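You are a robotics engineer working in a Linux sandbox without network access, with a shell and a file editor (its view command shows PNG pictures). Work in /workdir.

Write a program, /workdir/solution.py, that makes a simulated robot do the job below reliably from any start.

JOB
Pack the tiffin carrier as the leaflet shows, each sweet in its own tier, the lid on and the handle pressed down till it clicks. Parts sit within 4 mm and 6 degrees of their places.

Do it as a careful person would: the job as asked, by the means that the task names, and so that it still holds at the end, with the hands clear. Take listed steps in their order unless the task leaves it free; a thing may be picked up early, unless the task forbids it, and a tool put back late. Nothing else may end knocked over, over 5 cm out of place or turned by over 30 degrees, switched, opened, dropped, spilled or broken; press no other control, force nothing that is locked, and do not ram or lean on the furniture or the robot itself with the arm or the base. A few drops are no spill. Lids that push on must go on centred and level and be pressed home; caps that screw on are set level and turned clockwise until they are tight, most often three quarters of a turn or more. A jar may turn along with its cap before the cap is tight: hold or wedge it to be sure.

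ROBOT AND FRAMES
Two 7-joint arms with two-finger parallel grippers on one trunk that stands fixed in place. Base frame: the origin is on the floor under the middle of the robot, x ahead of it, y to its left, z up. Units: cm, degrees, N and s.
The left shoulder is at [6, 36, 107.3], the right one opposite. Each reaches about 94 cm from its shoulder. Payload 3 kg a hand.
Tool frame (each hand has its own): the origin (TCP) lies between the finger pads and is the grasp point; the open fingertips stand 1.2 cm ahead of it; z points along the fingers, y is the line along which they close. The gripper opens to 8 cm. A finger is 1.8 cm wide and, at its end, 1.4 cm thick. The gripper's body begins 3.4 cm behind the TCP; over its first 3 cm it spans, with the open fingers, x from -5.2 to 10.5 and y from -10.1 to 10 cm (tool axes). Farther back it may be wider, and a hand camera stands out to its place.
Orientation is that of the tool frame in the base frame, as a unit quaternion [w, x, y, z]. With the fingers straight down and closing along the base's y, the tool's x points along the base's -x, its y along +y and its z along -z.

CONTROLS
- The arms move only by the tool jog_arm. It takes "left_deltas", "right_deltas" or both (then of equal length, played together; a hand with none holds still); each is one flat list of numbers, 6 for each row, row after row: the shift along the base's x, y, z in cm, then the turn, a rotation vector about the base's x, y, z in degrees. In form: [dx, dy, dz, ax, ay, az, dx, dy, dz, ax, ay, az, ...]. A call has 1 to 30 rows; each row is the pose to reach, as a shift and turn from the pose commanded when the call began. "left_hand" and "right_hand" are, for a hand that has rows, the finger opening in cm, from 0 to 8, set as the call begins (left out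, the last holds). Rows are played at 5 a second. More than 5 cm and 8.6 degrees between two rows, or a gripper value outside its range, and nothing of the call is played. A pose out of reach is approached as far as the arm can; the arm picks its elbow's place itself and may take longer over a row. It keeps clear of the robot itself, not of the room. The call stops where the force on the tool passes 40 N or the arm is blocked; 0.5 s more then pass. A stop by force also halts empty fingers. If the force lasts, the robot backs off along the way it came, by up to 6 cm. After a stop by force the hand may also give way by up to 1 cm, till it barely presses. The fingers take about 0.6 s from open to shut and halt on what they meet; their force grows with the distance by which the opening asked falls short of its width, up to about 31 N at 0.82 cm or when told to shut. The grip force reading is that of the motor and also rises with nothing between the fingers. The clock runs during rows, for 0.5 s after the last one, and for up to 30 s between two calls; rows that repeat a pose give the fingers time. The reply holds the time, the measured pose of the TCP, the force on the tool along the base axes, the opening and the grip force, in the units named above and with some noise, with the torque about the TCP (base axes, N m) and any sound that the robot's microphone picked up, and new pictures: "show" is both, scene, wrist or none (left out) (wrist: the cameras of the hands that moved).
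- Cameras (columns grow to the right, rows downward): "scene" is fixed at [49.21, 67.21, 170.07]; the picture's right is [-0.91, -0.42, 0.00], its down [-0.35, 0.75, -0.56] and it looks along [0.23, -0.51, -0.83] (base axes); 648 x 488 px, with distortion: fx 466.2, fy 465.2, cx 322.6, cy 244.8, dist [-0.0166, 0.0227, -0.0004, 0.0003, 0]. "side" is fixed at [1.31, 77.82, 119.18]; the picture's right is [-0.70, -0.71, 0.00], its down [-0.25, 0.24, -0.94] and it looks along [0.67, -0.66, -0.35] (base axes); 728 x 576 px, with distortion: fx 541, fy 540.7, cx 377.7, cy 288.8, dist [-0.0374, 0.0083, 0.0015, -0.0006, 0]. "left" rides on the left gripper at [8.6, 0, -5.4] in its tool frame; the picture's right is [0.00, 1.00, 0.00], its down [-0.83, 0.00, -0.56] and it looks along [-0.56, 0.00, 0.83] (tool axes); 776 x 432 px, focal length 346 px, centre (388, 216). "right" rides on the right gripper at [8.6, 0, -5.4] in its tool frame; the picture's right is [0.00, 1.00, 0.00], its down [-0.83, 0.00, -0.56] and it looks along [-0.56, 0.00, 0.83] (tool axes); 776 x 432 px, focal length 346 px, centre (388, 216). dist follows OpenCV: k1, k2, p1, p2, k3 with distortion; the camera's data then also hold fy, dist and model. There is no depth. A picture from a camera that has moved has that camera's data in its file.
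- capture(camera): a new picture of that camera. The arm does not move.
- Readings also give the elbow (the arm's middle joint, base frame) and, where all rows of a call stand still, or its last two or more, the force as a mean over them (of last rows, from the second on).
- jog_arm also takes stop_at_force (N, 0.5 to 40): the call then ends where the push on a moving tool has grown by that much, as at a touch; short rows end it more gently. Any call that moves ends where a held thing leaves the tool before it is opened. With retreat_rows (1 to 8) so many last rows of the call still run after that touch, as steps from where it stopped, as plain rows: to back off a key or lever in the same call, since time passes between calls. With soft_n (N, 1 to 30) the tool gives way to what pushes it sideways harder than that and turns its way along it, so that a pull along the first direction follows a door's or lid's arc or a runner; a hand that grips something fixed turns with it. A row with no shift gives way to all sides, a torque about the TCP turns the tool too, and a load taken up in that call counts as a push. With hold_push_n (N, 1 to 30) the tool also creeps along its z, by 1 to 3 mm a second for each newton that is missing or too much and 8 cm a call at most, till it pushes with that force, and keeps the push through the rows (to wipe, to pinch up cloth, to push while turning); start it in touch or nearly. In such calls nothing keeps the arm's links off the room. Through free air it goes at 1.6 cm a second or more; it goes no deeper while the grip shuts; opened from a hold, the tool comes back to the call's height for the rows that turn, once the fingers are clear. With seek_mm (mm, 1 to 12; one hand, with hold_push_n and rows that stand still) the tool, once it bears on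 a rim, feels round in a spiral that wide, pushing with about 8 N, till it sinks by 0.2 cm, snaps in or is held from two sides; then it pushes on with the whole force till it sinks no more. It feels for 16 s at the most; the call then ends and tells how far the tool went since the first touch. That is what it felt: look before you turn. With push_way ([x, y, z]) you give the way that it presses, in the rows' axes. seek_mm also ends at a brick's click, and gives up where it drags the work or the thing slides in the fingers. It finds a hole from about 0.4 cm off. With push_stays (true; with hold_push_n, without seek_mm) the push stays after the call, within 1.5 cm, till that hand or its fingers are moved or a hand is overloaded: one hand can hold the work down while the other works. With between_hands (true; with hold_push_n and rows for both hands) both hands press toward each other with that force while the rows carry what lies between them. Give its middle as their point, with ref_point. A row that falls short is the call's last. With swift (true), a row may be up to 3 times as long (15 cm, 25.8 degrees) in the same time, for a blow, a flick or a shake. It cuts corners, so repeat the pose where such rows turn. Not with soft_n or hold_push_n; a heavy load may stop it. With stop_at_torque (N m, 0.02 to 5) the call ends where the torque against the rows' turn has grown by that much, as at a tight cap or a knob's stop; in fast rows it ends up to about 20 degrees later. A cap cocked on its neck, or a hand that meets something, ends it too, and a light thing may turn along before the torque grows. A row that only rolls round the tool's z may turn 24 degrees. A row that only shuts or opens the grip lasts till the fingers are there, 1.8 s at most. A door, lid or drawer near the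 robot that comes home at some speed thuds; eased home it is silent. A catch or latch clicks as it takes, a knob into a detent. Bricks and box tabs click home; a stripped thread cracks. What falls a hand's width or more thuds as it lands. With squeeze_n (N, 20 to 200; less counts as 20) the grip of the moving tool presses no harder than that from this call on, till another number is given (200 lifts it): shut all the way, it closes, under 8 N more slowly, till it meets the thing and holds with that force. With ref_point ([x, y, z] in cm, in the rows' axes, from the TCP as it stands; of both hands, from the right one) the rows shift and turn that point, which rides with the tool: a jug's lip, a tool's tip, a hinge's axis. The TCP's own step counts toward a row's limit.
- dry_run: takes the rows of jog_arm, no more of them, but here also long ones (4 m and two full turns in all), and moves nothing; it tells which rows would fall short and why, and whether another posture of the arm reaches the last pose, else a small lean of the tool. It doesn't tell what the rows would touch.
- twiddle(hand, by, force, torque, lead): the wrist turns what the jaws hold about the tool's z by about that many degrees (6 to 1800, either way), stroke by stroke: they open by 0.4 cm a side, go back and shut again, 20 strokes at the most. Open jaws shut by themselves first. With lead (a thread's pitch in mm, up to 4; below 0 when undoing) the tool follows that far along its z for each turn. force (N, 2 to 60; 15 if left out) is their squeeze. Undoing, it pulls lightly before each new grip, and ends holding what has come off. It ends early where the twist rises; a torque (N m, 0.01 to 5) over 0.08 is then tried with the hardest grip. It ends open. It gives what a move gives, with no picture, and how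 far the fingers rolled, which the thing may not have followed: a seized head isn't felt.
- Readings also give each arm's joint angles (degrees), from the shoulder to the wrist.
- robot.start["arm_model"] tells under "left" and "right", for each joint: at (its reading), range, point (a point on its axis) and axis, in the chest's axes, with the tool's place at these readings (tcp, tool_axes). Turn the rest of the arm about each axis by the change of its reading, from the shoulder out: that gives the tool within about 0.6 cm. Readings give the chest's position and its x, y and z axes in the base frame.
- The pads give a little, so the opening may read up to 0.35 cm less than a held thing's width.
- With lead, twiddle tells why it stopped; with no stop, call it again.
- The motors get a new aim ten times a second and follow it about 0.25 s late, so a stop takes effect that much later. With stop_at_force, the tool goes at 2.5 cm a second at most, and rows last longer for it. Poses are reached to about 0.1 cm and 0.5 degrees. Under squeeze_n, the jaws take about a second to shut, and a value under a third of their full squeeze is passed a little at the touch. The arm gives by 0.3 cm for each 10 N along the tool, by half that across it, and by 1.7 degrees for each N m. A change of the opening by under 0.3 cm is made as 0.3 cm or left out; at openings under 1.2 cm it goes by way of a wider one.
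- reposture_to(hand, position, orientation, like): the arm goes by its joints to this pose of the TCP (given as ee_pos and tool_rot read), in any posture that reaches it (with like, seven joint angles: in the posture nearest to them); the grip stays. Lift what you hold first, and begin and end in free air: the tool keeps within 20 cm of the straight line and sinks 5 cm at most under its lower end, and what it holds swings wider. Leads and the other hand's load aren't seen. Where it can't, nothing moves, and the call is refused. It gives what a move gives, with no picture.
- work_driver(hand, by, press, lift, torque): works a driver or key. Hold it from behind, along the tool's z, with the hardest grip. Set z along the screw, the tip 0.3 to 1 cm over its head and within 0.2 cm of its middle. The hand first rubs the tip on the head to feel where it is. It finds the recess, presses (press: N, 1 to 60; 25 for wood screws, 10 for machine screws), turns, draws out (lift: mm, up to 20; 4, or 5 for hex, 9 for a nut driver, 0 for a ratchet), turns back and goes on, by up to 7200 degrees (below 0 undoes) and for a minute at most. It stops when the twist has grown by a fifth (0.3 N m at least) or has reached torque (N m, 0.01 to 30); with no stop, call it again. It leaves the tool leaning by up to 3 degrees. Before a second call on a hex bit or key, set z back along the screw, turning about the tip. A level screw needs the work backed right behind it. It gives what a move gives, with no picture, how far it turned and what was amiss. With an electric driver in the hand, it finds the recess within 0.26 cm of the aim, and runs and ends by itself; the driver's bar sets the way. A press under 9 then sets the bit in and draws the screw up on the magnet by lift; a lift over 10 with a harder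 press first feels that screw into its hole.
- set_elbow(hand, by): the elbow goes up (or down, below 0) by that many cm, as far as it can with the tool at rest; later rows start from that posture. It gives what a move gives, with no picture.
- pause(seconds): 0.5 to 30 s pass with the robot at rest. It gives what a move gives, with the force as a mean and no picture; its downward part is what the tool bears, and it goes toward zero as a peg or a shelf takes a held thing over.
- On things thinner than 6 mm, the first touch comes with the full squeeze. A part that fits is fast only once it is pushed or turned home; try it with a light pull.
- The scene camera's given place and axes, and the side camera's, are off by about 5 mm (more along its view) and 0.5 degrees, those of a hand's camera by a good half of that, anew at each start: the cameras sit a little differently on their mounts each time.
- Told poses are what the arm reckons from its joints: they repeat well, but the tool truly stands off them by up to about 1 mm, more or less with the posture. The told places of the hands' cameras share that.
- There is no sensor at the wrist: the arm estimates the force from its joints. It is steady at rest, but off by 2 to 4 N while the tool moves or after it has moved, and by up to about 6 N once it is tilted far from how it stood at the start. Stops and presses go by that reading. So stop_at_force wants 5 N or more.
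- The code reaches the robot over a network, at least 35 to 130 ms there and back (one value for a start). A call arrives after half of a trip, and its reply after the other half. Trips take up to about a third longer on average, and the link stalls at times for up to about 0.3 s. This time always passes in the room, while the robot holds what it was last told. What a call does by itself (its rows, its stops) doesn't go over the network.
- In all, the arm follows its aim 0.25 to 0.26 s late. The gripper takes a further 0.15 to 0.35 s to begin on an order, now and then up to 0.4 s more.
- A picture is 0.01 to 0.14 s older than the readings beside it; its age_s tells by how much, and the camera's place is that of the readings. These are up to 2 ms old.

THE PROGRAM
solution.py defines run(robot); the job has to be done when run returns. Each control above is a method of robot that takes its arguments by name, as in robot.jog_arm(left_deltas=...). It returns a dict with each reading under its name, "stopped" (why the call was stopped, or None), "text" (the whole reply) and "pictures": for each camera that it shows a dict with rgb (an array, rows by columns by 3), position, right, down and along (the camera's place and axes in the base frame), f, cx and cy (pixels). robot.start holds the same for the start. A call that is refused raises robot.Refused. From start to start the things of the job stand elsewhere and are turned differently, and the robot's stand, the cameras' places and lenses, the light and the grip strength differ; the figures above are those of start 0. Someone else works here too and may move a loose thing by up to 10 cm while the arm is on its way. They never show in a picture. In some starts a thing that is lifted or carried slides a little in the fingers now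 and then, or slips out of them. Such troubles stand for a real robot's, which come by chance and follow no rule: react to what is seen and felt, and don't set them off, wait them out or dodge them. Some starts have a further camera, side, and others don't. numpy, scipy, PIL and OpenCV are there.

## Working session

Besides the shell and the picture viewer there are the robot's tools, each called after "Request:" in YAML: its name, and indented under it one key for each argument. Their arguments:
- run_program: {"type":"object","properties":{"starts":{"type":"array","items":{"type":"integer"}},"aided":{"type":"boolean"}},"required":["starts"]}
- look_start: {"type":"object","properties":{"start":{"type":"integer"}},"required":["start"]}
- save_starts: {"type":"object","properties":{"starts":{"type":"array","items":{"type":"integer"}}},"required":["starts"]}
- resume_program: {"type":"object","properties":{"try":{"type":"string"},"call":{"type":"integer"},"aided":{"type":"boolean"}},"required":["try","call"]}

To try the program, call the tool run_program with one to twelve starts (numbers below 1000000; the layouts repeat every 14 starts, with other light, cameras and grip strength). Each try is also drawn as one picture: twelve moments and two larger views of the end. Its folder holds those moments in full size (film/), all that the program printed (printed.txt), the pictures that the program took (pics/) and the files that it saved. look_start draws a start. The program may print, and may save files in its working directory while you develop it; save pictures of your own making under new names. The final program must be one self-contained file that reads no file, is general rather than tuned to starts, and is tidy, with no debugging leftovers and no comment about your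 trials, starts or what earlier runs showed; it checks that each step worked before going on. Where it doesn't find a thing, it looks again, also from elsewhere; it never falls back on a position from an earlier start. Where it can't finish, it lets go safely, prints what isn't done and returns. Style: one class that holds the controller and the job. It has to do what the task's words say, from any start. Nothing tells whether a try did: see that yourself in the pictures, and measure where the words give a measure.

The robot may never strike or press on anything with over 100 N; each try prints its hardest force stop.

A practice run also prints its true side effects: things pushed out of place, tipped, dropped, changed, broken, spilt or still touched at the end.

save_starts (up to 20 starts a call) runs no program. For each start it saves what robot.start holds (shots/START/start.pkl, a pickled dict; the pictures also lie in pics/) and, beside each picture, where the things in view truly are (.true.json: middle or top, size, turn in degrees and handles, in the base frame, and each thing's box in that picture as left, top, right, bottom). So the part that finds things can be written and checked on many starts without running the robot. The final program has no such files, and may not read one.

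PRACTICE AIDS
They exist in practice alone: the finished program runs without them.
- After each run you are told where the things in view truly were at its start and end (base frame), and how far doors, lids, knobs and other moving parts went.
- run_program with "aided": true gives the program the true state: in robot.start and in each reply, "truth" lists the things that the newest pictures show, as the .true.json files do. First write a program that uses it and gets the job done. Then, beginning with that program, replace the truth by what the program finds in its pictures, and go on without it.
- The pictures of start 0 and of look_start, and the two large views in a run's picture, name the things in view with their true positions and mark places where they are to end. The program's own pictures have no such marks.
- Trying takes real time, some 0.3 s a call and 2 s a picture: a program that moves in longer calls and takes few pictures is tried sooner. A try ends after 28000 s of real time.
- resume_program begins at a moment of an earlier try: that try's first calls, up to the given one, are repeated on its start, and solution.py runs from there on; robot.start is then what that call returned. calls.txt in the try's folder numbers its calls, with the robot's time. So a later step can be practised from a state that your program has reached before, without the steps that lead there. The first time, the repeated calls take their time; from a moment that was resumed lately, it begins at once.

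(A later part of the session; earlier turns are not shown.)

View /workdir/runs/038_start79/film.png

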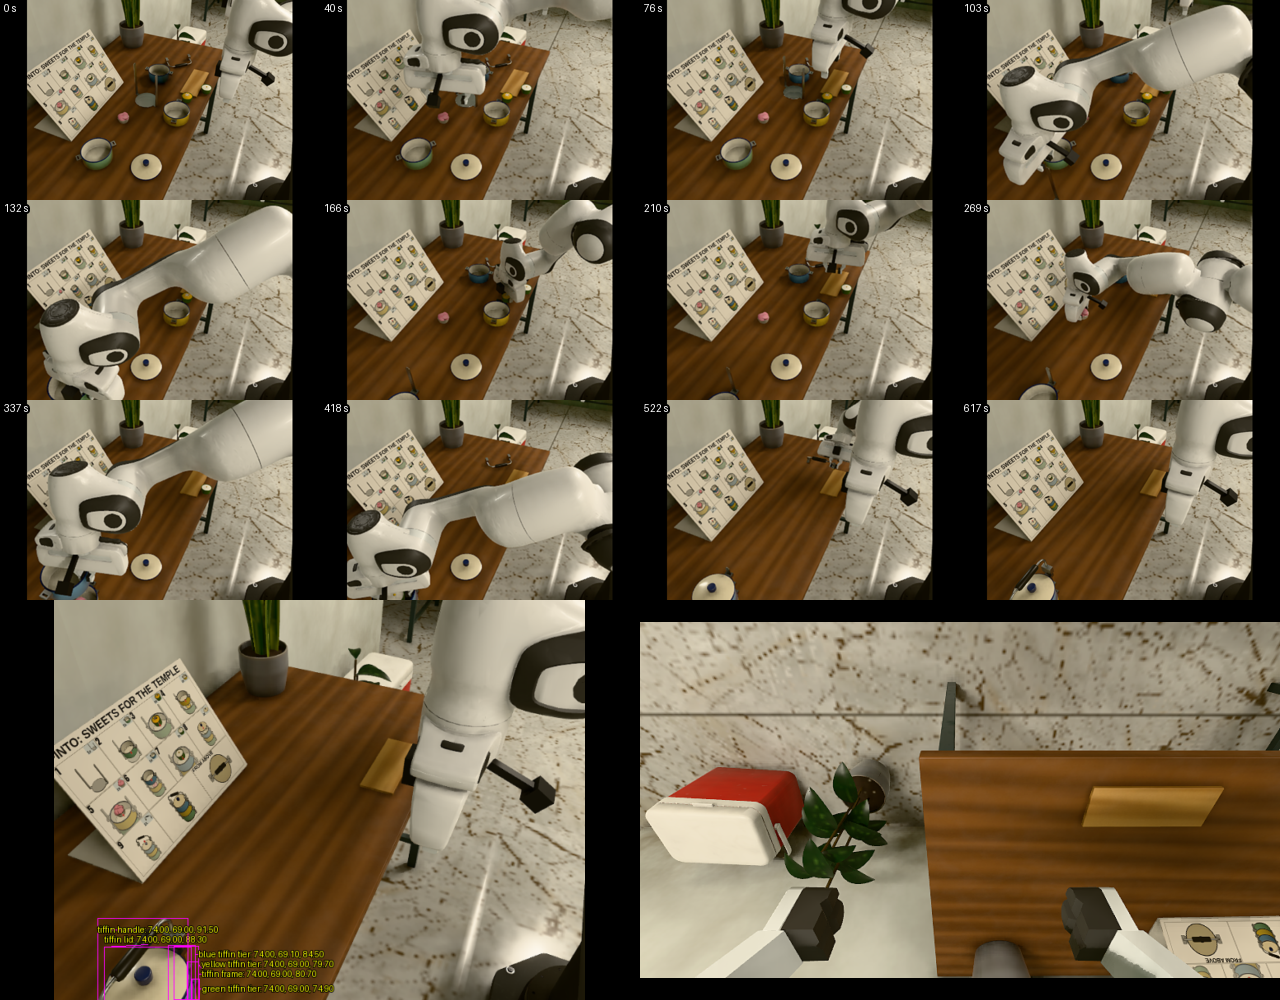

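```bash
cd /workdir; ls runs/038_start79 | head -20; cat runs/038_start79/printed.txt; sed -n 520,1000p solution.py
```

```text
calls.txt
film
film.png
pics
printed.txt
solution.py
Trouble: the frame isn't where it was.
Trouble: the lid slipped out of the fingers.
Trouble: the handle slipped out of the fingers.
The carrier is packed and its handle has clicked.
        return {"left": pose(x[:3], x[3:6]), "right": pose(x[6:9], x[9:12])}

    def misfit(x):
        errors, corrections = [x[:12] / 0.3], mounts(x)
        for index, view, seen, weight in sightings:
            part, where = standing[index]
            dx, dy, yaw = x[12 + 3 * index:15 + 3 * index]
            spot = where[0, 3] + dx, where[1, 3] + dy, TABLE + part.rest[2, 3]
            placed = pose(spot, (0, 0, heading(where[:, 0]) + yaw))
            placed[:3, :3] = placed[:3, :3] @ part.rest[:3, :3]
            placed = view.camera @ inv(corrections[view.hand]) @ inv(view.camera) @ placed
            errors.append(weight @ np.r_[placed[:3, 3] - seen[:3, 3], turn_of(placed @ inv(seen))])
        return np.concatenate(errors)

    unknowns = np.zeros(12 + 3 * len(standing))
    return mounts(least_squares(misfit, unknowns, loss="soft_l1", f_scale=1.5, max_nfev=25).x)


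# ------------------------------------------------------------------------------ planning
# A world maps the names of the things that stand on the table to their shapes and poses.

SIDES = {"left": 1, "right": -1}
SWEET_RELEASE = 5.3  # an opening just clear of a sweet, that fits inside a tier
TRANSIT = TABLE + 26  # a height of the TCP at which hand and load pass over the carrier
LEANS = (0, 10, -10, 20, -20, 30, -30, 40, -40)
NEAR_EDGE = 54.5  # x of the table's edge
HANDLE_GRIP = pose((0, 0, 6.6), (0, 180, 0))  # the tool on the upright handle
OFFER = turned(180) @ pose(turn=(41, 0, 0))  # the handle as the right hand holds it out to the left


def other_than(hand):
    return "right" if hand == "left" else "left"


def shoulder(hand):
    return np.array([6, 36 * SIDES[hand], 107.3])


def down(point, yaw=0.0, lean=0.0):
    """A tool pose with the fingers down, leaning about the line along which they close."""
    return pose(point, (0, 0, yaw)) @ pose(turn=(0, 180 + lean, 0))


def levelled(where, height=0.0):
    """The pose stood upright about the point at that height on its axis."""
    return pose(carry(where, (0, 0, height)), (0, 0, heading(where[:, 0]))) @ raised(-height)


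def on_table(where):
    return pose((*where[:2, 3], TABLE), (0, 0, heading(where[:, 0])))


def make_grip(cost, closing, held, opening, yaw, lean):
    """A way to take a part, with the tool's pose on it as the fingers close and once it hangs in them."""
    return Record(cost=cost + abs(lean) / 15, pose=closing, held=held, opening=opening, yaw=yaw, lean=lean)


def grips(name):
    """The ways to take a part that rests on the table."""
    if name == "frame":
        ways = [(0, (x, 0, 15.5), yaw, 3) for x in (6.6, -6.6) for yaw in (90, -90)]
    elif name == "handle":
        ways = [(0, (x, 5.4, 2.2), yaw, 4) for x in (6.6, -6.6) for yaw in (90, -90)]
        ways += [(0.5, (x, 0, 1.8), yaw, 4) for x in (0, 2.2, -2.2) for yaw in (0, 180)]
    elif name in TIERS:
        ways = [(abs(angle % 180 - 90) / 20, carry(turned(angle), (5.35, 0, 4)), angle + quarter, 3)
                for angle in range(0, 360, 15) if 30 <= angle % 180 <= 150 for quarter in (90, -90)]
    else:
        point, opening = ((0, 0, 3.35), 4.5) if name == "lid" else ((0, 0, 2.68), 6.6)
        ways = [(0, point, yaw, opening) for yaw in np.arange(7.5, 360, 15)]
    found = []
    for cost, point, yaw, opening in ways:
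        for lean in LEANS:
            held = inv(SHAPES[name].rest) @ down(point, yaw, lean)
            found.append(make_grip(cost, held, held, opening, yaw, lean))
            # Pinched aslant from outside, a tier tips up until its wall lies flat on the pads.
            for slant in (10, 20, 30) * (name in TIERS and abs(lean) <= 10):
                tipped = pose(point, slant * unit(np.cross((0, 0, 1), point))) @ down((0, 0, 0), yaw, lean)
                found.append(make_grip(cost + slant / 8, tipped, held, 3.6, yaw, lean))
    return found


GRIPS = {name: grips(name) for name in ORDER}
BAR_GRIPS = [make_grip(0, tool, tool, 4.5, yaw, lean) for yaw, lean in product((0, 180), LEANS[:5])
             for tool in [HANDLE_GRIP @ turned(yaw) @ pose(turn=(0, lean, 0))]]  # for the upright handle


def posture(hand, tool):
    """The reach to spare, the wrist's roll from mid range, and points along wrist and forearm."""
    base, z = shoulder(hand), tool[:3, 2]
    wrist, elbow = tool[:3, 3] - 20.7 * z, base
    for _ in range(2):
        back = unit(elbow - wrist - z * ((elbow - wrist) @ z))
        joint = wrist + 8.8 * back
        span = norm(joint - base)
        if elbow is base:
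            spare = 71.9 - span
        out, along = (joint - base) / span, span / 2 - 238 / span
        elbow = base + along * out + np.sqrt(max(32.7 ** 2 - along ** 2, 0)) * unit((0, 0, 1) - out * out[2])
    across = tool[:3, :3] @ np.array([back @ tool[:3, 1], -back @ tool[:3, 0], 0])
    roll = heading((back @ tool[:3, 0], back @ tool[:3, 1])) + 45 * SIDES[hand]
    inner = joint + 7 * SIDES[hand] * across
    return spare, (roll + 180) % 360 - 180, np.array([wrist, joint, inner, inner + 10 * unit(elbow - joint)])


def reach_into(site, hand):
    """The reach that the hand has to spare at the bottom of a carrier that stands there."""
    return posture(hand, down(carry(site, (0, 0, 3.5))))[0]


def strain(hand, tool):
    """What it costs the arm to hold a pose: infinite beyond its reach or its wrist's range."""
    spare, roll, _ = posture(hand, tool)
    if spare < 0.7 or abs(roll) > 152:
        return np.inf
    return 0.7 * max(3 - spare, 0) + (roll / 150) ** 4


def hand_blocks(hand, opening):
    """The hand as boxes (centre, half size, rounding) in the tool frame; the first four are fingers."""
    y = opening / 2
    return np.array([(0, y + 0.72, 0.25, 0.9, 0.72, 0.95, 0), (0, -y - 0.72, 0.25, 0.9, 0.72, 0.95, 0),
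                     (0, y + 1.3, -2.05, 1.05, 1.3, 1.35, 0), (0, -y - 1.3, -2.05, 1.05, 1.3, 1.35, 0),
                     (0, 0, -6.85, 3.1, 10.1, 3.45, 0), (-4.1, 0, -6.2, 1.1, 1.6, 1.8, 0),
                     (6.8, 0, -7, 3.7, 1.4, 3, 0), (0, 0, -20, 0, 0, 6, 4.5),
                     (3.9, 3.9 * SIDES[hand], -13.8, 0, 0, 0, 3)])


def clearance(hand, tool, opening, foreign, own):
    """The gap that hand and arm leave to the table, its far side and the given points.

    The fingers are free to touch the own points.
    """
    blocks, points = hand_blocks(hand, opening), np.r_[foreign, own]
    local = carry(inv(tool), points)
    near = np.flatnonzero(norm(local + (0, 0, 10), axis=1) < 22)
    gaps = norm(np.maximum(abs(local[near, None] - blocks[:, :3]) - blocks[:, 3:6], 0), axis=2) - blocks[:, 6]
    gaps[near >= len(foreign), :4] = np.inf
    corners = carry(tool, blocks[:7, None, :3] + blocks[:7, None, 3:6] * CORNERS)
    heights = corners[..., 2] - TABLE
    tall = points[points[:, 2] > TABLE + 8]
    arm = norm(tall[:, None] - posture(hand, tool)[2], axis=2) - 6.5
    return min(gaps.min(initial=9), arm.min(initial=9), 5 * heights[:4].min(), heights[4:].min() - 0.8,
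               (97 + 0.5 * heights - corners[..., 0]).min())


def crowding(gap):
    return max(2.5 - gap, 0) if gap > 0.5 else np.inf


def cloud(world, *left_out):
    return np.vstack([np.zeros((0, 3))] + [carry(where, part.solid) for name, (part, where) in world.items()
                                           if name not in left_out])


def at_height(tool, height):
    """The pose raised to that height, if it is lower."""
    return raised(max(height - tool[2, 3], 0)) @ tool


def grips_of(name, where):
    return BAR_GRIPS if name == "handle" and tilt_of(where) < 45 else GRIPS[name]


def grasp_pose(name, where):
    return levelled(where, 2.4) if name in SWEETS else where


def pick_cost(world, name, hand, grip):
    part, where = world[name]
    tool = grasp_pose(name, where) @ grip.pose
    foreign, own = cloud(world, name), carry(where, part.solid)
    askew = 15 * abs(where[:3, 2] @ tool[:3, 1]) * (name in SWEETS)
    gap = min(clearance(hand, tool @ raised(back), grip.opening, foreign, own) for back in (0, -5))
    return askew + crowding(gap)


def place_cost(world, name, hand, tool, opening, onto=None):
    cost = max(strain(hand, tool), strain(hand, at_height(tool, TRANSIT)))
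    if cost < np.inf:
        own = cloud({onto: world[onto]} if onto else {})
        cost += crowding(clearance(hand, tool, opening, cloud(world, name, onto), own))
    return cost


def plan_move(world, name, goals, ways, hands=SIDES, onto=None, suits=lambda goal: True):
    """The cheapest hand, grip and goal to bring a part to one of the goals (cost, pose), or None."""
    where = grasp_pose(name, world[name][1])
    picks = [(grip.cost + strain(hand, where @ grip.pose), hand, grip) for hand in hands for grip in ways]
    best, placings, suited = Record(cost=np.inf), {}, {}
    for cost, hand, grip in sorted(picks, key=lambda pick: pick[0]):
        if cost >= best.cost:
            break
        cost += pick_cost(world, name, hand, grip)
        for index, (extra, goal) in enumerate(goals):
            if cost + extra >= best.cost:
                continue
            tool = goal @ grip.held
            key = hand, (tool.round(2) + 0).tobytes()
            if key not in placings:
                placings[key] = place_cost(world, name, hand, tool, grip.opening, onto)
            if cost + extra + placings[key] < best.cost:
                if index not in suited:
                    suited[index] = suits(goal)
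                if suited[index]:
                    best = Record(cost=cost + extra + placings[key], hand=hand, grip=grip, goal=goal)
    return best if best.cost < np.inf else None


def turns_of(name):
    """The turns about its axis that leave a part the same."""
    return [turned(yaw) for yaw in range(0, 360, 15 if name in SWEETS or name == "lid" else 180)]


def seats_of(world, name):
    return [world["frame"][1] @ raised(SEATS[name]) @ turn for turn in turns_of(name)]


def plan_packing(world, name):
    """The move that takes a part to its seat; for a lying handle, to where the left hand takes it over."""
    ways = [way for way in grips_of(name, world[name][1]) if name not in SWEETS or not way.lean]
    if tilt_of(world[name][1]) < 45:
        return plan_move(world, name, [(0, seat) for seat in seats_of(world, name)], ways, onto="frame")
    goals, others = [], cKDTree(cloud(world, name)[:, :2])
    for x, y, z in product((66, 73), range(-28, 21, 8), (5, 8, 12, 18, 27)):
        offer = pose((x, y, TABLE + z)) @ OFFER
        room = others.query(carry(offer, SHAPES[name].solid)[:, :2])[0].min()
        cost = z / 4 + (73 - x) / 8 + crowding(room - 3)
        goals.append((cost + place_cost(world, name, "left", offer @ HANDLE_GRIP, 5), offer))
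    ways = [way for way in ways if way.yaw == -90 and abs(way.lean) <= 10]
    return plan_move(world, name, goals, ways, ["right"])


def plan_overlook(site):
    """The hand and its pose for a look down into the carrier."""
    ways = [(hand, down((*site[:2, 3], TRANSIT + 2), yaw)) for hand in SIDES for yaw in range(0, 360, 30)]
    return min(ways, key=lambda way: strain(*way) + min(strain(way[0], raised(-22) @ way[1]), 9))


def plan_centring(world, name):
    """The hand, its pose and its opening to take a sweet inside its tier, and the shift toward the middle."""
    where, axis = world[name][1], world["frame"][1][:3, 3]
    inward, ways = (axis - where[:3, 3]) * (1, 1, 0), []
    openings = enumerate((5.8, SWEET_RELEASE))
    for yaw, lean, aside, (narrow, opening) in product(range(0, 360, 8), LEANS[:5], (0, 0.7, -0.7), openings):
        tool = down(carry(where, (0, 0, 3.2)), yaw, lean) @ pose((aside, 0, 0))
        corners = carry(tool, CORNERS * (0.9, opening / 2 + 1.5, 1.2))
        extent = norm((corners - axis)[:, :2], axis=1).max()
        if extent < 5.3:
            ways.append((15 * max(extent - 4.8, 0) + 2 * abs(aside) + abs(lean) / 10 + narrow, tool, opening))
    best = Record(cost=np.inf)
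    for (cost, tool, opening), hand in product(sorted(ways, key=lambda way: way[0]), SIDES):
        if cost < best.cost:
            cost += place_cost(world, name, hand, tool, opening, "frame")
        for extra, shift in ((0, pose(inward)), (3, pose(inward / 2))):
            if cost + extra < best.cost:
                total = cost + extra + place_cost(world, name, hand, shift @ tool, opening, "frame")
                if total < best.cost:
                    best = Record(cost=total, hand=hand, tool=tool, opening=opening, shift=shift)
    return best if best.cost < np.inf else None


def free_spots(world, name, bare, hands):
    """Bare places for a part, well within reach of the hands and apart from each other, best first.

    hands: for each the distance that it reaches with ease, and the most that going farther may cost.
    """
    radius = 7.3 if name not in SWEETS else 2.6
    under = norm((GRID - world[name][1][:3, 3])[..., :2], axis=2) < radius * (name not in SWEETS)
    room = cv2.distanceTransform(np.uint8(bare | under), cv2.DIST_L2, 5) - radius
    spots, others = GRID[room > 0.5], cloud(world, name)
    gaps = cKDTree(others[:, :2]).query(spots[:, :2])[0] - radius
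    costs = np.where(gaps > 1, 0.4 * np.maximum(8 - gaps, 0), np.inf)
    costs += 0.5 * np.maximum(3 - room[room > 0.5], 0)
    for hand, (comfort, most) in hands.items():
        costs += np.clip(0.6 * (norm((spots - shoulder(hand))[:, :2], axis=1) - comfort), 0, most)
    costs += (0.25 if name == "frame" else 0.1) * np.maximum(NEAR_EDGE + 16 - spots[:, 0], 0)
    costs += 0.25 * np.maximum(spots[:, 1] - 60, 0)
    if name != "frame":
        costs += 0.4 * np.maximum(24 - norm((spots - world["frame"][1][:3, 3])[:, :2], axis=1), 0)
    costs += 0.02 * norm((spots - world[name][1][:3, 3])[:, :2], axis=1)
    found = []
    while len(found) < 8 and costs.min(initial=np.inf) < np.inf:
        found.append((costs.min(), spots[costs.argmin()]))
        costs[norm(spots - found[-1][1], axis=1) < 5] = np.inf
    return found


def plan_staging(world, name, bare):
    """The move that brings a part to a free place from which it can be packed."""
    where, rest, finishers = world[name][1], SHAPES[name].rest, ["right"]
    if tilt_of(where) < 45:
        rest, finishers = np.eye(4), [hand for hand in SIDES if reach_into(world["frame"][1], hand) > 1]
    plans = []
    for hand in SIDES:
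        spots = [spot for last in finishers
                 for spot in free_spots(world, name, bare, {hand: (78, 99), last: (72, 99)})[:3]]
        goals = [(cost, pose(spot, (0, 0, yaw)) @ rest) for cost, spot in spots for yaw in range(0, 360, 45)]
        plans.append(plan_move(world, name, goals, grips_of(name, where), [hand],
                               suits=lambda goal: plan_packing({**world, name: (SHAPES[name], goal)}, name)))
    return min(filter(None, plans), key=lambda plan: plan.cost, default=None)


def can_lift(world, name):
    where = grasp_pose(name, world[name][1])
    return any(strain(hand, where @ grip.pose) < np.inf and pick_cost(world, name, hand, grip) < np.inf
               for grip in GRIPS[name] for hand in SIDES)


def outlook(world, first):
    """What packing the parts from the first on would cost, with the things standing as they do."""
    world, total = dict(world), 0
    for count in range(first, len(ORDER)):
        name = ORDER[count]
        world["frame"] = carrier_shape(count), world["frame"][1]
        if name in world:
            plan = plan_packing(world, name)
            total += plan.cost if plan else 10 if can_lift(world, name) else 100
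            del world[name]
    return total


def plan_site(world, count, bare):
    """The move that stands the carrier where the rest is best packed, or None if it stands there."""
    part, where = world["frame"]
    lowest, best = outlook(world, count) - 4 if reach_into(where, "left") > 1.5 else np.inf, None
    for cost, spot in free_spots(world, "frame", bare, {"left": (75, 99), "right": (76, 5)}):
        if cost > 20 or lowest < 16 and best:
            break
        goals = [(abs(yaw % 180 - 90) / 60, pose(spot, (0, 0, yaw))) for yaw in range(0, 360, 30)]
        plan = plan_move(world, "frame", goals, GRIPS["frame"])
        total = plan.cost + outlook({**world, "frame": (part, plan.goal)}, count) if plan else np.inf
        if total < lowest:
            lowest, best = total, plan
    return best


def waypoints(hand, start, target, stride, least=1):
    """Poses along the straight way; the wrist rolls the way round that stays within its range."""
    def split(tool):
        swing = Rotation.align_vectors([tool[:3, 2]], [(0, 0, -1)])[0].as_rotvec(degrees=True)
        about = heading(tool[:3, 3] - shoulder(hand)) - 45 * SIDES[hand] + posture(hand, tool)[1]
        yaw = heading(-(pose(turn=-swing) @ tool)[:, 0])
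        return np.r_[tool[:3, 3], swing, about + (yaw - about + 180) % 360 - 180]

    first, change = split(start), split(target) - split(start)
    count = max(int(max(norm(change[:3]) / stride, (norm(change[3:6]) + abs(change[6])) / 7.5)) + 1, least)
    steps = first + change * np.arange(1, count + 1)[:, None] / count
    return [pose(step[:3], step[3:6]) @ down((0, 0, 0), step[6]) for step in steps]


def ground_track(things, bare, hand, ends, radius):
    """The corners of a way between the ends over bare table, where a slip does the least harm."""
    cells, tall = GRID[..., :2], things[things[:, 2] > TABLE + 8]
    gap, gap_to_tall = (cKDTree(points[:, :2]).query(cells)[0] for points in (things, tall))
    room = cv2.distanceTransform(np.uint8(bare), cv2.DIST_L2, 5)
    reach = max(70, *norm(ends - shoulder(hand)[:2], axis=1))
    risk = (1 + 8 * np.clip(1 + (radius - gap) / 3, 0, 1) + 6 * (gap_to_tall < 13) + 2 * (room < radius)
            + 0.8 * np.maximum(NEAR_EDGE + radius + 6 - cells[..., 0], 0) + np.maximum(cells[..., 0] - 88, 0)
            + 4 * np.maximum(norm(cells - shoulder(hand)[:2], axis=2) - reach, 0))
    nodes = np.r_[ends, cells[::3, ::3].reshape(-1, 2)]
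    a, b = cKDTree(nodes).query_pairs(16, output_type="ndarray").T
    passed = nodes[a, None] + np.linspace(0.05, 0.95, 10)[:, None] * (nodes[b] - nodes[a])[:, None]
    rows, columns = np.clip(np.rint(passed - cells[0, 0]), 0, np.subtract(risk.shape, 1)).astype(int).T
    costs = risk[rows, columns].mean(0) * norm(nodes[b] - nodes[a], axis=1) + 0.5
    onward = dijkstra(csr_matrix((costs, (a, b)), (len(nodes),) * 2), False, 1, return_predecessors=True)[1]
    track = [0]
    while track[-1] != 1:
        track.append(onward[track[-1]])
    return nodes[track]


def low_route(world, bare, hand, body, start, target):
    """Poses that carry a load (body: its points in the tool frame) no higher than need be."""
    things, middle = cloud(world), body.mean(0)
    radius = max(norm(((body - middle) @ tool[:3, :3].T)[:, :2], axis=1).max() for tool in (start, target))
    ends = np.array([carry(tool, middle)[:2] for tool in (start, target)])
    track = ground_track(things, bare, hand, ends, radius)
    run = np.r_[0, np.cumsum(norm(np.diff(track, axis=0), axis=1))]
    tools = [start, *waypoints(hand, start, target, 99, int(run[-1] / 2.5) + 1)]
    for index, along in enumerate(np.linspace(0, run[-1], len(tools))):
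        spot = np.array([np.interp(along, run, track[:, axis]) for axis in (0, 1)])
        bottom = [*carry(tools[index], middle)[:2], carry(tools[index], body)[:, 2].min()]
        overreach = 0.7 - posture(hand, pose(np.r_[spot, TABLE + 2.2] - bottom) @ tools[index])[0]
        spot += max(overreach, 0) * unit(shoulder(hand)[:2] - spot)
        floor = things[norm(things[:, :2] - spot, axis=1) < radius + 1.5, 2].max(initial=TABLE)
        low = pose(np.r_[spot, floor + 2.2] - bottom) @ tools[index]
        too_low = (lift for lift in range(22, -1, -2)
                   if clearance(hand, raised(lift) @ low, 4, things, things[:0]) < 1.5)
        tools[index] = raised(next(too_low, -2) + 2) @ low
    tools[0], tools[-1] = at_height(tools[0], start[2, 3]), at_height(tools[-1], target[2, 3])
    heights, steps = np.array([tool[2, 3] for tool in tools]), np.arange(len(tools))
    ramped = [at_height(tool, (heights - 4 * abs(steps - index)).max()) for index, tool in enumerate(tools)]
    tools = [start, *ramped, target]
    return [step for a, b in zip(tools, tools[1:]) for step in waypoints(hand, a, b, 2.8)]


# ------------------------------------------------------------------------------ the job

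LOOKOUTS = [{"left": down((56, 32, 110)), "right": down((56, -16, 110))},
            {"left": down((68, 16, 106), 75), "right": down((68, -28, 106), 75)},
            {"left": down((68, 48, 106), -75), "right": down((68, 4, 106), -75)}]
SEARCH_ORDER = ["lid", *TIERS, *SWEETS, "frame", "handle"]  # the most distinctive first
SOFT_OPENINGS = (4.6, 4.5, 4.4)  # one of them holds a sweet with about 2 N
PLAY = np.array([0.3, 0.08, 0.3, 1.5, 3, 1.5])  # how far a part shifts and turns in the fingers (tool axes)
SWEET_PLAY = (0.04, 0.02, 0.4, 0.5, 1, 1)
EASY_POSTURE = [0, -15, 0, 135, 0, 55, 0]  # joint angles with the elbow up
TIP = 17.5  # height of the uprights
TRIES = 10  # for each part


class TiffinPacker:
    """Controller and job. A step that goes wrong raises RuntimeError and is tried again."""

    def __init__(self, robot):
        self.robot, self.readings = robot, robot.start
        self.mounts = {hand: np.eye(4) for hand in SIDES}  # corrections of the cameras' poses
        self.places = {}  # where the things on the table stand; "frame" is the growing carrier
        self.loads = {}  # for a hand that holds a part: its name and its pose in the tool frame
        self.packed = 1  # how many parts of ORDER the carrier is made of
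        self.bare = np.zeros(GRID.shape[:2], bool)  # where there is room on the table top
        self.calibrated = self.sited = self.clicked = False

    # -------------------------------------------------------------------------- moving

    def tool(self, hand):
        w, x, y, z = self.readings[f"{hand}_tool_rot"]
        return pose(self.readings[f"{hand}_ee_pos"], Rotation.from_quat([x, y, z, w]).as_rotvec(degrees=True))

    def width(self, hand):
        return self.readings[f"{hand}_width"]

    def jog(self, hand, poses, opening=None, **options):
        """Plays the poses. Gives the reason if the move was cut short."""
        for first in range(0, len(poses), 20):
            start = self.tool(hand)
            if first and apart(start, poses[first - 1])[0] > 0.5:
                break
            rows = [np.r_[step[:3, 3] - start[:3, 3], turn_of(step @ inv(start))]
                    for step in poses[first:first + 20]]
            options[f"{hand}_deltas"] = np.ravel(rows).round(3).tolist()
            if opening is not None:
                options[f"{hand}_hand"] = float(opening)
            self.readings = self.robot.jog_arm(**options)
            self.clicked |= "snap" in str(self.readings.get("heard"))
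            if hand in self.loads and self.width(hand) < 0.15:
                raise RuntimeError(f"the {self.loads.pop(hand).name} slipped out of the fingers")
            if self.readings["stopped"]:
                return self.readings["stopped"]
        return ""

    def set_fingers(self, hand, opening, squeeze=200):
        self.jog(hand, [self.tool(hand)], opening, squeeze_n=squeeze)

    def grip_forces(self, hand):
        """Three readings of the grip force, which is noisy, once the jaws have come to rest."""
        widths, forces = [], []
        while len(widths) < 3 or len(widths) < 7 and np.ptp(widths[-3:]) > 0.1:
            self.readings = self.robot.pause(seconds=0.5)
            widths.append(self.width(hand))
            forces.append(self.readings[f"{hand}_gripper_force"])
        return forces[-3:]

    def close_softly(self, hand, name):
        """Closes on a sweet no further than it takes to hold it. The jaws make no small steps, so they
        open again before they close a little more."""
        wide = self.width(hand)
        for opening in SOFT_OPENINGS:
            self.set_fingers(hand, opening, squeeze=20)
            if np.mean(self.grip_forces(hand)) > 1.1:
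                return
            self.set_fingers(hand, wide)
        raise RuntimeError(f"the fingers missed the {name}")

    def feel(self, hand, target, force, stride=0.5):
        """Goes toward the target until something resists with that force; tells whether it did."""
        return bool(self.jog(hand, waypoints(hand, self.tool(hand), target, stride), stop_at_force=force))

    def move(self, hand, target, opening=None, within=0.5, route=None):
        """Goes through free air, straight or by the route, to within that distance of the target."""
        route = route or partial(waypoints, hand, stride=2.8 if hand in self.loads else 4.5)
```

```bash
cd /workdir; sed -n 1000,1400p solution.py
```

```text
        route = route or partial(waypoints, hand, stride=2.8 if hand in self.loads else 4.5)
        for _ in range(4):
            stopped = self.jog(hand, route(self.tool(hand), target), opening)
            if stopped and "left the tool" not in stopped:
                raise RuntimeError(f"the {hand} arm was {stopped}")
            if stopped and hand in self.loads:
                self.check_load(hand, self.look(hand))
            distance, angle = apart(self.tool(hand), target)
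            if distance < within and angle < 5 * within:
                return
        if distance > 0.5 or angle > 2.5:
            raise RuntimeError(f"the {hand} arm does not get to its pose")

    def travel(self, hand, target, opening=None):
        """Takes an empty hand up, across and down to the target."""
        if self.tool(hand)[2, 3] < TRANSIT - 0.5:
            self.move(hand, at_height(self.tool(hand), TRANSIT))
        self.move(hand, at_height(target, TRANSIT), opening)
        if target[2, 3] < TRANSIT:
            self.move(hand, target)

    def convey(self, hand, target):
        """Takes a loaded hand to the target, low over the table."""
        load = self.loads[hand]
        body = carry(load.pose, self.shape_of(load.name).solid)
        self.move(hand, target, route=partial(low_route, self.world(), self.bare, hand, body))

    def wound_up(self, hand):
        """Tells whether the elbow has swung to the side, from where the shoulder may run into its stops."""
        return abs(self.readings[f"{hand}_joint angles"][2]) > 30

    def park(self, hand):
        """Takes the hand out of the way, with the arm in an easy posture."""
        spot = [44, 44 * SIDES[hand], 108]
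        self.travel(hand, down(spot), 8)
        if self.wound_up(hand):
            with suppress(self.robot.Refused):
                self.readings = self.robot.reposture_to(hand=hand, position=spot, orientation=[0, 0, 1, 0],
                                                        like=EASY_POSTURE)

    # -------------------------------------------------------------------------- looking

    def shape_of(self, name):
        return carrier_shape(self.packed) if name == "frame" else SHAPES[name]

    def world(self):
        return {name: (self.shape_of(name), where) for name, where in self.places.items()}

    def world_with_loads(self):
        held = {load.name: (self.shape_of(load.name), self.tool(hand) @ load.pose)
                for hand, load in self.loads.items()}
        return {**self.world(), **held}

    def others(self, name):
        """All that may hide a part: the other things on the table and in the hands."""
        return [thing for other, thing in self.world_with_loads().items() if other != name]

    def look(self, hand):
        picture = self.robot.capture(camera=hand)["pictures"][hand]
        return make_view(picture, hand, self.width(hand), self.mounts[hand])

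    def seek(self, name, views, known):
        """Seeks a part on the table; the next one also in the carrier, and leaning on something."""
        spots = GRID[GRID[..., 0] > NEAR_EDGE]
        for _, where in known:
            spots = spots[norm(spots[:, :2] - where[:2, 3], axis=1) > 4.5]
        ways = [(spots, (0.8, 0.8, 0.02, 0.05, 0.05, 3) if name == "frame" else (0.8, 0.8, 0.4, 2.5, 2.5, 6))]
        if name == ORDER[self.packed] and "frame" in self.places:
            seats = np.array(list(product(range(-2, 3), range(-2, 3), [SEATS[name]])))
            ways += [(carry(self.places["frame"], seats), ways[0][1]), (spots, (0.8, 0.8, 1.2, 10, 10, 6))]
        for spots, spread in ways:
            found = search(self.shape_of(name), spots, views, known, spread)
            if found.sure > SURE:
                break
        return found

    def observe(self, views, wanted=()):
        """Follows the things that the views show; seeks those that have gone and the wanted ones.

        Gives the names of the things that were seen.
        """
        seen, missing = set(), set(wanted)

        def note(name, found):
            if found.sure > SURE:
                self.places[name] = on_table(found.pose) if name == "frame" else found.pose
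                seen.add(name)
                missing.discard(name)
            else:
                missing.add(name)

        for name, (part, where) in self.world().items():
            near = views_of(part, where, views, self.others(name), 2)
            if near:
                spread = (0.5, 0.5, 0.02, 0.05, 0.05, 3) if name == "frame" else (0.5, 0.5, 0.2, 1.5, 1.5, 3)
                note(name, recognise(part, where, near, spread, self.others(name)))
        for name in [name for name in SEARCH_ORDER if name in missing]:
            known = [thing for other, thing in self.world().items() if other not in missing]
            note(name, self.seek(name, views, known))
        return seen

    def survey(self, thorough=False):
        """Looks over the table, and from further places as long as a loose thing isn't seen."""
        views, loose = [], ["frame", *ORDER[self.packed:]]
        for hand in filter(self.wound_up, SIDES):
            self.park(hand)
        for lookout in LOOKOUTS:
            for hand in sorted(SIDES, key=lambda hand: SIDES[hand] * (self.tool(hand) - lookout[hand])[1, 3]):
                self.travel(hand, lookout[hand], 8)
                views.append(self.look(hand))
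            if not thorough or lookout is LOOKOUTS[-1]:
                seen = self.observe(views, loose)
                if seen >= set(loose):
                    break
        wood, board = (np.array([sample(colour_map(view, colour), project(view, GRID)) for view in views])
                       for colour in ("wood", "board"))
        self.bare |= wood.max(0) > 0.3
        self.bare &= board.sum(0) <= 0.6 * np.maximum(wood, board).sum(0) + 0.05
        for name in loose[:2]:
            if name not in seen:
                raise RuntimeError(f"the {name} is nowhere to be seen")
        return views

    def calibrate_cameras(self):
        views = self.survey(thorough=True)
        self.mounts = calibrate(views, [thing for name, thing in self.world().items() if name not in SWEETS])
        self.calibrated = True

    def check_load(self, hand, view):
        """Measures how the part lies in the fingers. A sweet can only slide down in them."""
        load, tool = self.loads[hand], self.tool(hand)
        measure = partial(fit, self.shape_of(load.name), tool @ load.pose, [view],
                          others=self.others(load.name), axes=tool)
        found = measure(SWEET_PLAY if load.name in SWEETS else 0.7 * PLAY)
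        if load.name not in SWEETS and found.support < 0.7:
            slid = measure(2.5 * PLAY)
            found = slid if slid.support > found.support + 0.08 else found
        if load.name in SWEETS and found.support < 0.7 and max(self.grip_forces(hand)) < 0.5:
            self.release(hand, SWEET_RELEASE)
            raise RuntimeError(f"the {load.name} slipped out of the fingers")
        if found.support > 0.42:
            load.pose = inv(tool) @ found.pose
        elif load.name not in SWEETS:
            raise RuntimeError(f"the {load.name} isn't seen in the fingers as it was taken")

    # -------------------------------------------------------------------------- handling

    def reach_for(self, hand, name, tool):
        """Brings the open fingers round a part, gently."""
        self.move(hand, tool @ raised(-3.5), within=0.1)
        if self.feel(hand, tool, 8):
            self.move(hand, tool @ raised(-5))
            raise RuntimeError(f"the fingers met something at the {name}")

    def close_on(self, hand, name, expected):
        if name in SWEETS:
            self.close_softly(hand, name)
        else:
            self.set_fingers(hand, 0)
        if self.width(hand) < 0.15:
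            self.set_fingers(hand, 3)
            raise RuntimeError(f"the fingers missed the {name}")
        self.loads[hand] = Record(name=name, pose=expected, nominal=expected)

    def release(self, hand, opening):
        del self.loads[hand]
        self.set_fingers(hand, opening)

    def pick(self, name, plan):
        hand, grip = plan.hand, plan.grip
        self.park(other_than(hand))

        def grasp():
            return grasp_pose(name, self.places[name]) @ grip.pose

        planned = grasp()
        self.travel(hand, raised(7) @ planned @ raised(-5), grip.opening)
        for near in (False, True):
            if near:
                self.move(hand, grasp() @ raised(-4.5))
            if name not in self.observe([self.look(hand)]) or displaced(grasp(), planned):
                raise RuntimeError(f"the {name} isn't where it was")
        self.reach_for(hand, name, grasp())
        self.close_on(hand, name, inv(grip.held))
        where = self.places.pop(name)
        self.loads[hand].pose = inv(grasp_pose(name, where) @ grip.held) @ where
        self.move(hand, raised(2.5) @ self.tool(hand))
        self.check_load(hand, self.look(hand))

    def holding(self, hand, goal):
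        """The tool's pose that has the load at the goal.

        A tilted sweet settles level by itself. The fingers go no deeper for one that sits high
        in them, as they would wedge in the tier.
        """
        load = self.loads[hand]
        if load.name not in SWEETS:
            return goal @ inv(load.pose)
        upright = goal @ inv(load.nominal)
        shift = carry(goal, (0, 0, 2.4)) - carry(upright @ load.pose, (0, 0, 2.4))
        return at_height(pose(shift) @ upright, upright[2, 3])

    def lower(self, hand, goal):
        """Lowers the load until it stands; tells whether that is at the goal."""
        tool = self.holding(hand, goal)
        if self.loads[hand].name in SWEETS:
            self.feel(hand, tool, 6)
        else:
            for force in (7, 12):
                self.feel(hand, raised(-0.5) @ tool, force)
                if self.tool(hand)[2, 3] < tool[2, 3] + 0.35:
                    break
        return self.tool(hand)[2, 3] < tool[2, 3] + 0.8

    def set_down(self, hand, goal):
        name = self.loads[hand].name
        self.convey(hand, raised(2.5) @ self.holding(hand, goal))
        self.lower(hand, goal)
        self.release(hand, self.width(hand) + 2)
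        self.places[name] = goal
        self.move(hand, self.tool(hand) @ raised(-5))

    def unload(self, hand):
        """Puts what the hand still holds on a free place of the table."""
        other, name = other_than(hand), self.loads[hand].name
        self.move(other, self.tool(other) @ raised(-4))
        self.park(other)
        world, opening = self.world_with_loads(), self.width(hand) + 2
        goals = [(cost, pose(spot, (0, 0, yaw)) @ rest)
                 for cost, spot in free_spots(world, name, self.bare, {hand: (72, 99)})
                 for yaw in range(0, 360, 30) for rest in (SHAPES[name].rest, np.eye(4))]
        if not goals:
            raise RuntimeError(f"there is no room to put the {name} down")
        costs = [cost + place_cost(world, name, hand, self.holding(hand, goal), opening)
                 for cost, goal in goals]
        self.set_down(hand, goals[np.argmin(costs)][1])

    # -------------------------------------------------------------------------- packing

    def take_over(self, offer):
        """The right hand holds the handle out, and the left takes it by its grip."""
        def grasp():
            self.check_load("right", self.look("right"))
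            return self.tool("right") @ self.loads["right"].pose @ HANDLE_GRIP

        self.convey("right", self.holding("right", offer))
        self.travel("left", grasp() @ raised(-12), 4.5)
        self.reach_for("left", "handle", grasp())
        self.close_on("left", "handle", inv(HANDLE_GRIP))
        self.release("right", 4)
        self.move("right", self.tool("right") @ raised(-6))
        self.park("right")

    def insert(self, name, hand, seat):
        """Takes the held part to its seat (a pose in the carrier), looking twice on the way down."""
        site = self.places["frame"]
        last = TIP - 2.8 if name in TIERS else SEATS[name] + 5.5 if name in SWEETS else TIP + 0.8

        def above(height):
            return raised(height - SEATS[name]) @ self.holding(hand, self.places["frame"] @ seat)

        self.convey(hand, above(TIP + 2.5))
        for height in (TIP + 2.5, last):
            self.move(hand, above(height), within=0.15)
            view = self.look(hand)
            self.check_load(hand, view)
            seen = self.observe([view])
            if "frame" not in seen and height != last:  # the load may hide it
                self.move(hand, pose(9 * unit((shoulder(hand) - site[:3, 3]) * (1, 1, 0))) @ self.tool(hand))
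                seen = self.observe([self.look(hand)])
            if "frame" not in seen and height != last or displaced(self.places["frame"], site):
                raise RuntimeError("the carrier isn't where it was")
            self.move(hand, above(height), within=0.06)
        self.clicked = False
        if not self.lower(hand, self.places["frame"] @ seat):
            raise RuntimeError(f"the {name} doesn't go down all the way")
        self.release(hand, SWEET_RELEASE if name in SWEETS else 2.2 if name in TIERS else 4)
        self.places[name] = self.places["frame"] @ seat

    def inspect(self, name, hand):
        """Looks down at a part in the carrier; gives how far aside, up and turned it is from its seat."""
        if self.tool(hand)[2, 3] < TRANSIT + 1.5:
            self.move(hand, at_height(self.tool(hand), TRANSIT + 2))
        self.set_fingers(hand, 8)
        view = self.look(hand)
        if name not in self.observe([view], [name]):
            raise RuntimeError(f"the {name} isn't seen in the carrier")
        where, seat = self.places[name], self.places["frame"] @ raised(SEATS[name])
        if name in SWEETS and apart(where, seat)[0] < 3:
            guess, spread = pose((*where[:2, 3], seat[2, 3])), (0.3, 0.3, 0.04, 0.3, 0.3, 1)
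            where = self.places[name] = fit(SHAPES[name], guess, [view], spread, self.others(name)).pose
        turn = tilt_of(where)
        if name in (*TIERS, "handle"):
            turn = min(apart(where, way)[1] for way in seats_of(self.world(), name))
        return norm((where - seat)[:2, 3]), (where - seat)[2, 3], turn

    def centre_sweet(self, name):
        """Takes a sweet again inside its tier and sets it toward the middle. Gives the hand that did it."""
        plan = plan_centring(self.world(), name)
        if not plan:
            raise RuntimeError(f"the {name} can't be reached in its tier")
        hand, tool = plan.hand, plan.tool
        self.park(other_than(hand))
        self.travel(hand, raised(4) @ tool, plan.opening)
        self.reach_for(hand, name, tool)
        self.close_softly(hand, name)
        for step in (raised(0.3), raised(0.3) @ plan.shift, plan.shift):
            self.move(hand, step @ tool, within=0.06)
        self.set_fingers(hand, SWEET_RELEASE)
        self.places[name] = plan.shift @ self.places[name]
        return hand

    def press_handle(self, hand):
        """Presses on the grip with the shut fingers, harder and harder, until the catches click."""
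        tools = [self.places["handle"] @ grip.pose for grip in BAR_GRIPS if abs(grip.lean) <= 10]
        tool = min(tools, key=lambda tool: strain(hand, tool) + abs(tilt_of(tool) - 180) / 5)
        self.travel(hand, raised(4) @ tool, 0)
        for force, stride in ((7, 0.3), (14, 0.2), (22, 0.2), (30, 0.2), (38, 0.4)):
            if not self.clicked:
                self.feel(hand, raised(-1) @ tool, force, stride)

    def settle(self, name, hand):
        """Checks the part that is in the carrier and sees it home; tells whether it is packed now."""
        for slack in (0.2, 0.25, 0.3, 0.33) if name in SWEETS else (1.0,) if name in TIERS else (0.5, 0.5):
            aside, up, turn = self.inspect(name, hand)
            locked = name == "handle" and self.clicked
            if name in SWEETS and slack < aside < 3 and abs(up) < 0.4:
                hand = self.centre_sweet(name)
            elif not locked and (aside > slack or abs(up) > 0.4 or turn > 4.5):
                return False
            elif not locked and name == "handle":
                self.press_handle(hand)
            else:
                del self.places[name]
                self.packed += 1
                return True
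        raise RuntimeError(f"the {name} doesn't go home")

    def pack(self, name, plan):
        hand, seat = plan.hand, inv(self.places["frame"]) @ plan.goal
        self.pick(name, plan)
        if tilt_of(plan.goal) > 10:
            self.take_over(plan.goal)
            goal = min(seats_of(self.world(), name), key=lambda way: strain("left", way @ HANDLE_GRIP))
            hand, seat = "left", inv(self.places["frame"]) @ goal
        self.insert(name, hand, seat)
        if not self.settle(name, hand):
            raise RuntimeError(f"the {name} doesn't sit right")

    def advance(self):
        """Takes the next step: frees the hands, stands the carrier well, or moves the next part."""
        for hand in list(self.loads):
            self.unload(hand)
        if not self.calibrated:
            self.calibrate_cameras()
        self.survey()
        name = ORDER[self.packed]
        if norm((self.places[name] - self.places["frame"])[:2, 3]) < 3:
            hand, tool = plan_overlook(self.places["frame"])
            self.park(other_than(hand))
            self.travel(hand, tool)
            if self.settle(name, hand):
                return
        world = self.world()
        if not self.sited and (plan := plan_site(world, self.packed, self.bare)):
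            self.pick("frame", plan)
            self.set_down(plan.hand, plan.goal)
            self.sited = True
            return
        self.sited = True
        if plan := plan_packing(world, name):
            self.pack(name, plan)
        elif plan := plan_staging(world, name, self.bare):
            self.pick(name, plan)
            self.set_down(plan.hand, plan.goal)
        else:
            self.sited = False
            raise RuntimeError(f"there is no way to bring the {name} to the carrier")

    def attempt(self, step, *arguments):
        try:
            step(*arguments)
        except (RuntimeError, self.robot.Refused) as trouble:
            print(f"Trouble: {trouble}.")

    def run(self):
        tries = Counter()
        while self.packed < len(ORDER) and tries[self.packed] < TRIES:
            tries[self.packed] += 1
            self.attempt(self.advance)
        for hand in list(self.loads):
            self.attempt(self.unload, hand)
        for hand in SIDES:
            if hand not in self.loads:
                self.attempt(self.park, hand)
        undone = ", ".join(ORDER[self.packed:])
        print(f"Not packed: {undone}." if undone else "The carrier is packed and its handle has clicked.")


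def run(robot):
    TiffinPacker(robot).run()
```

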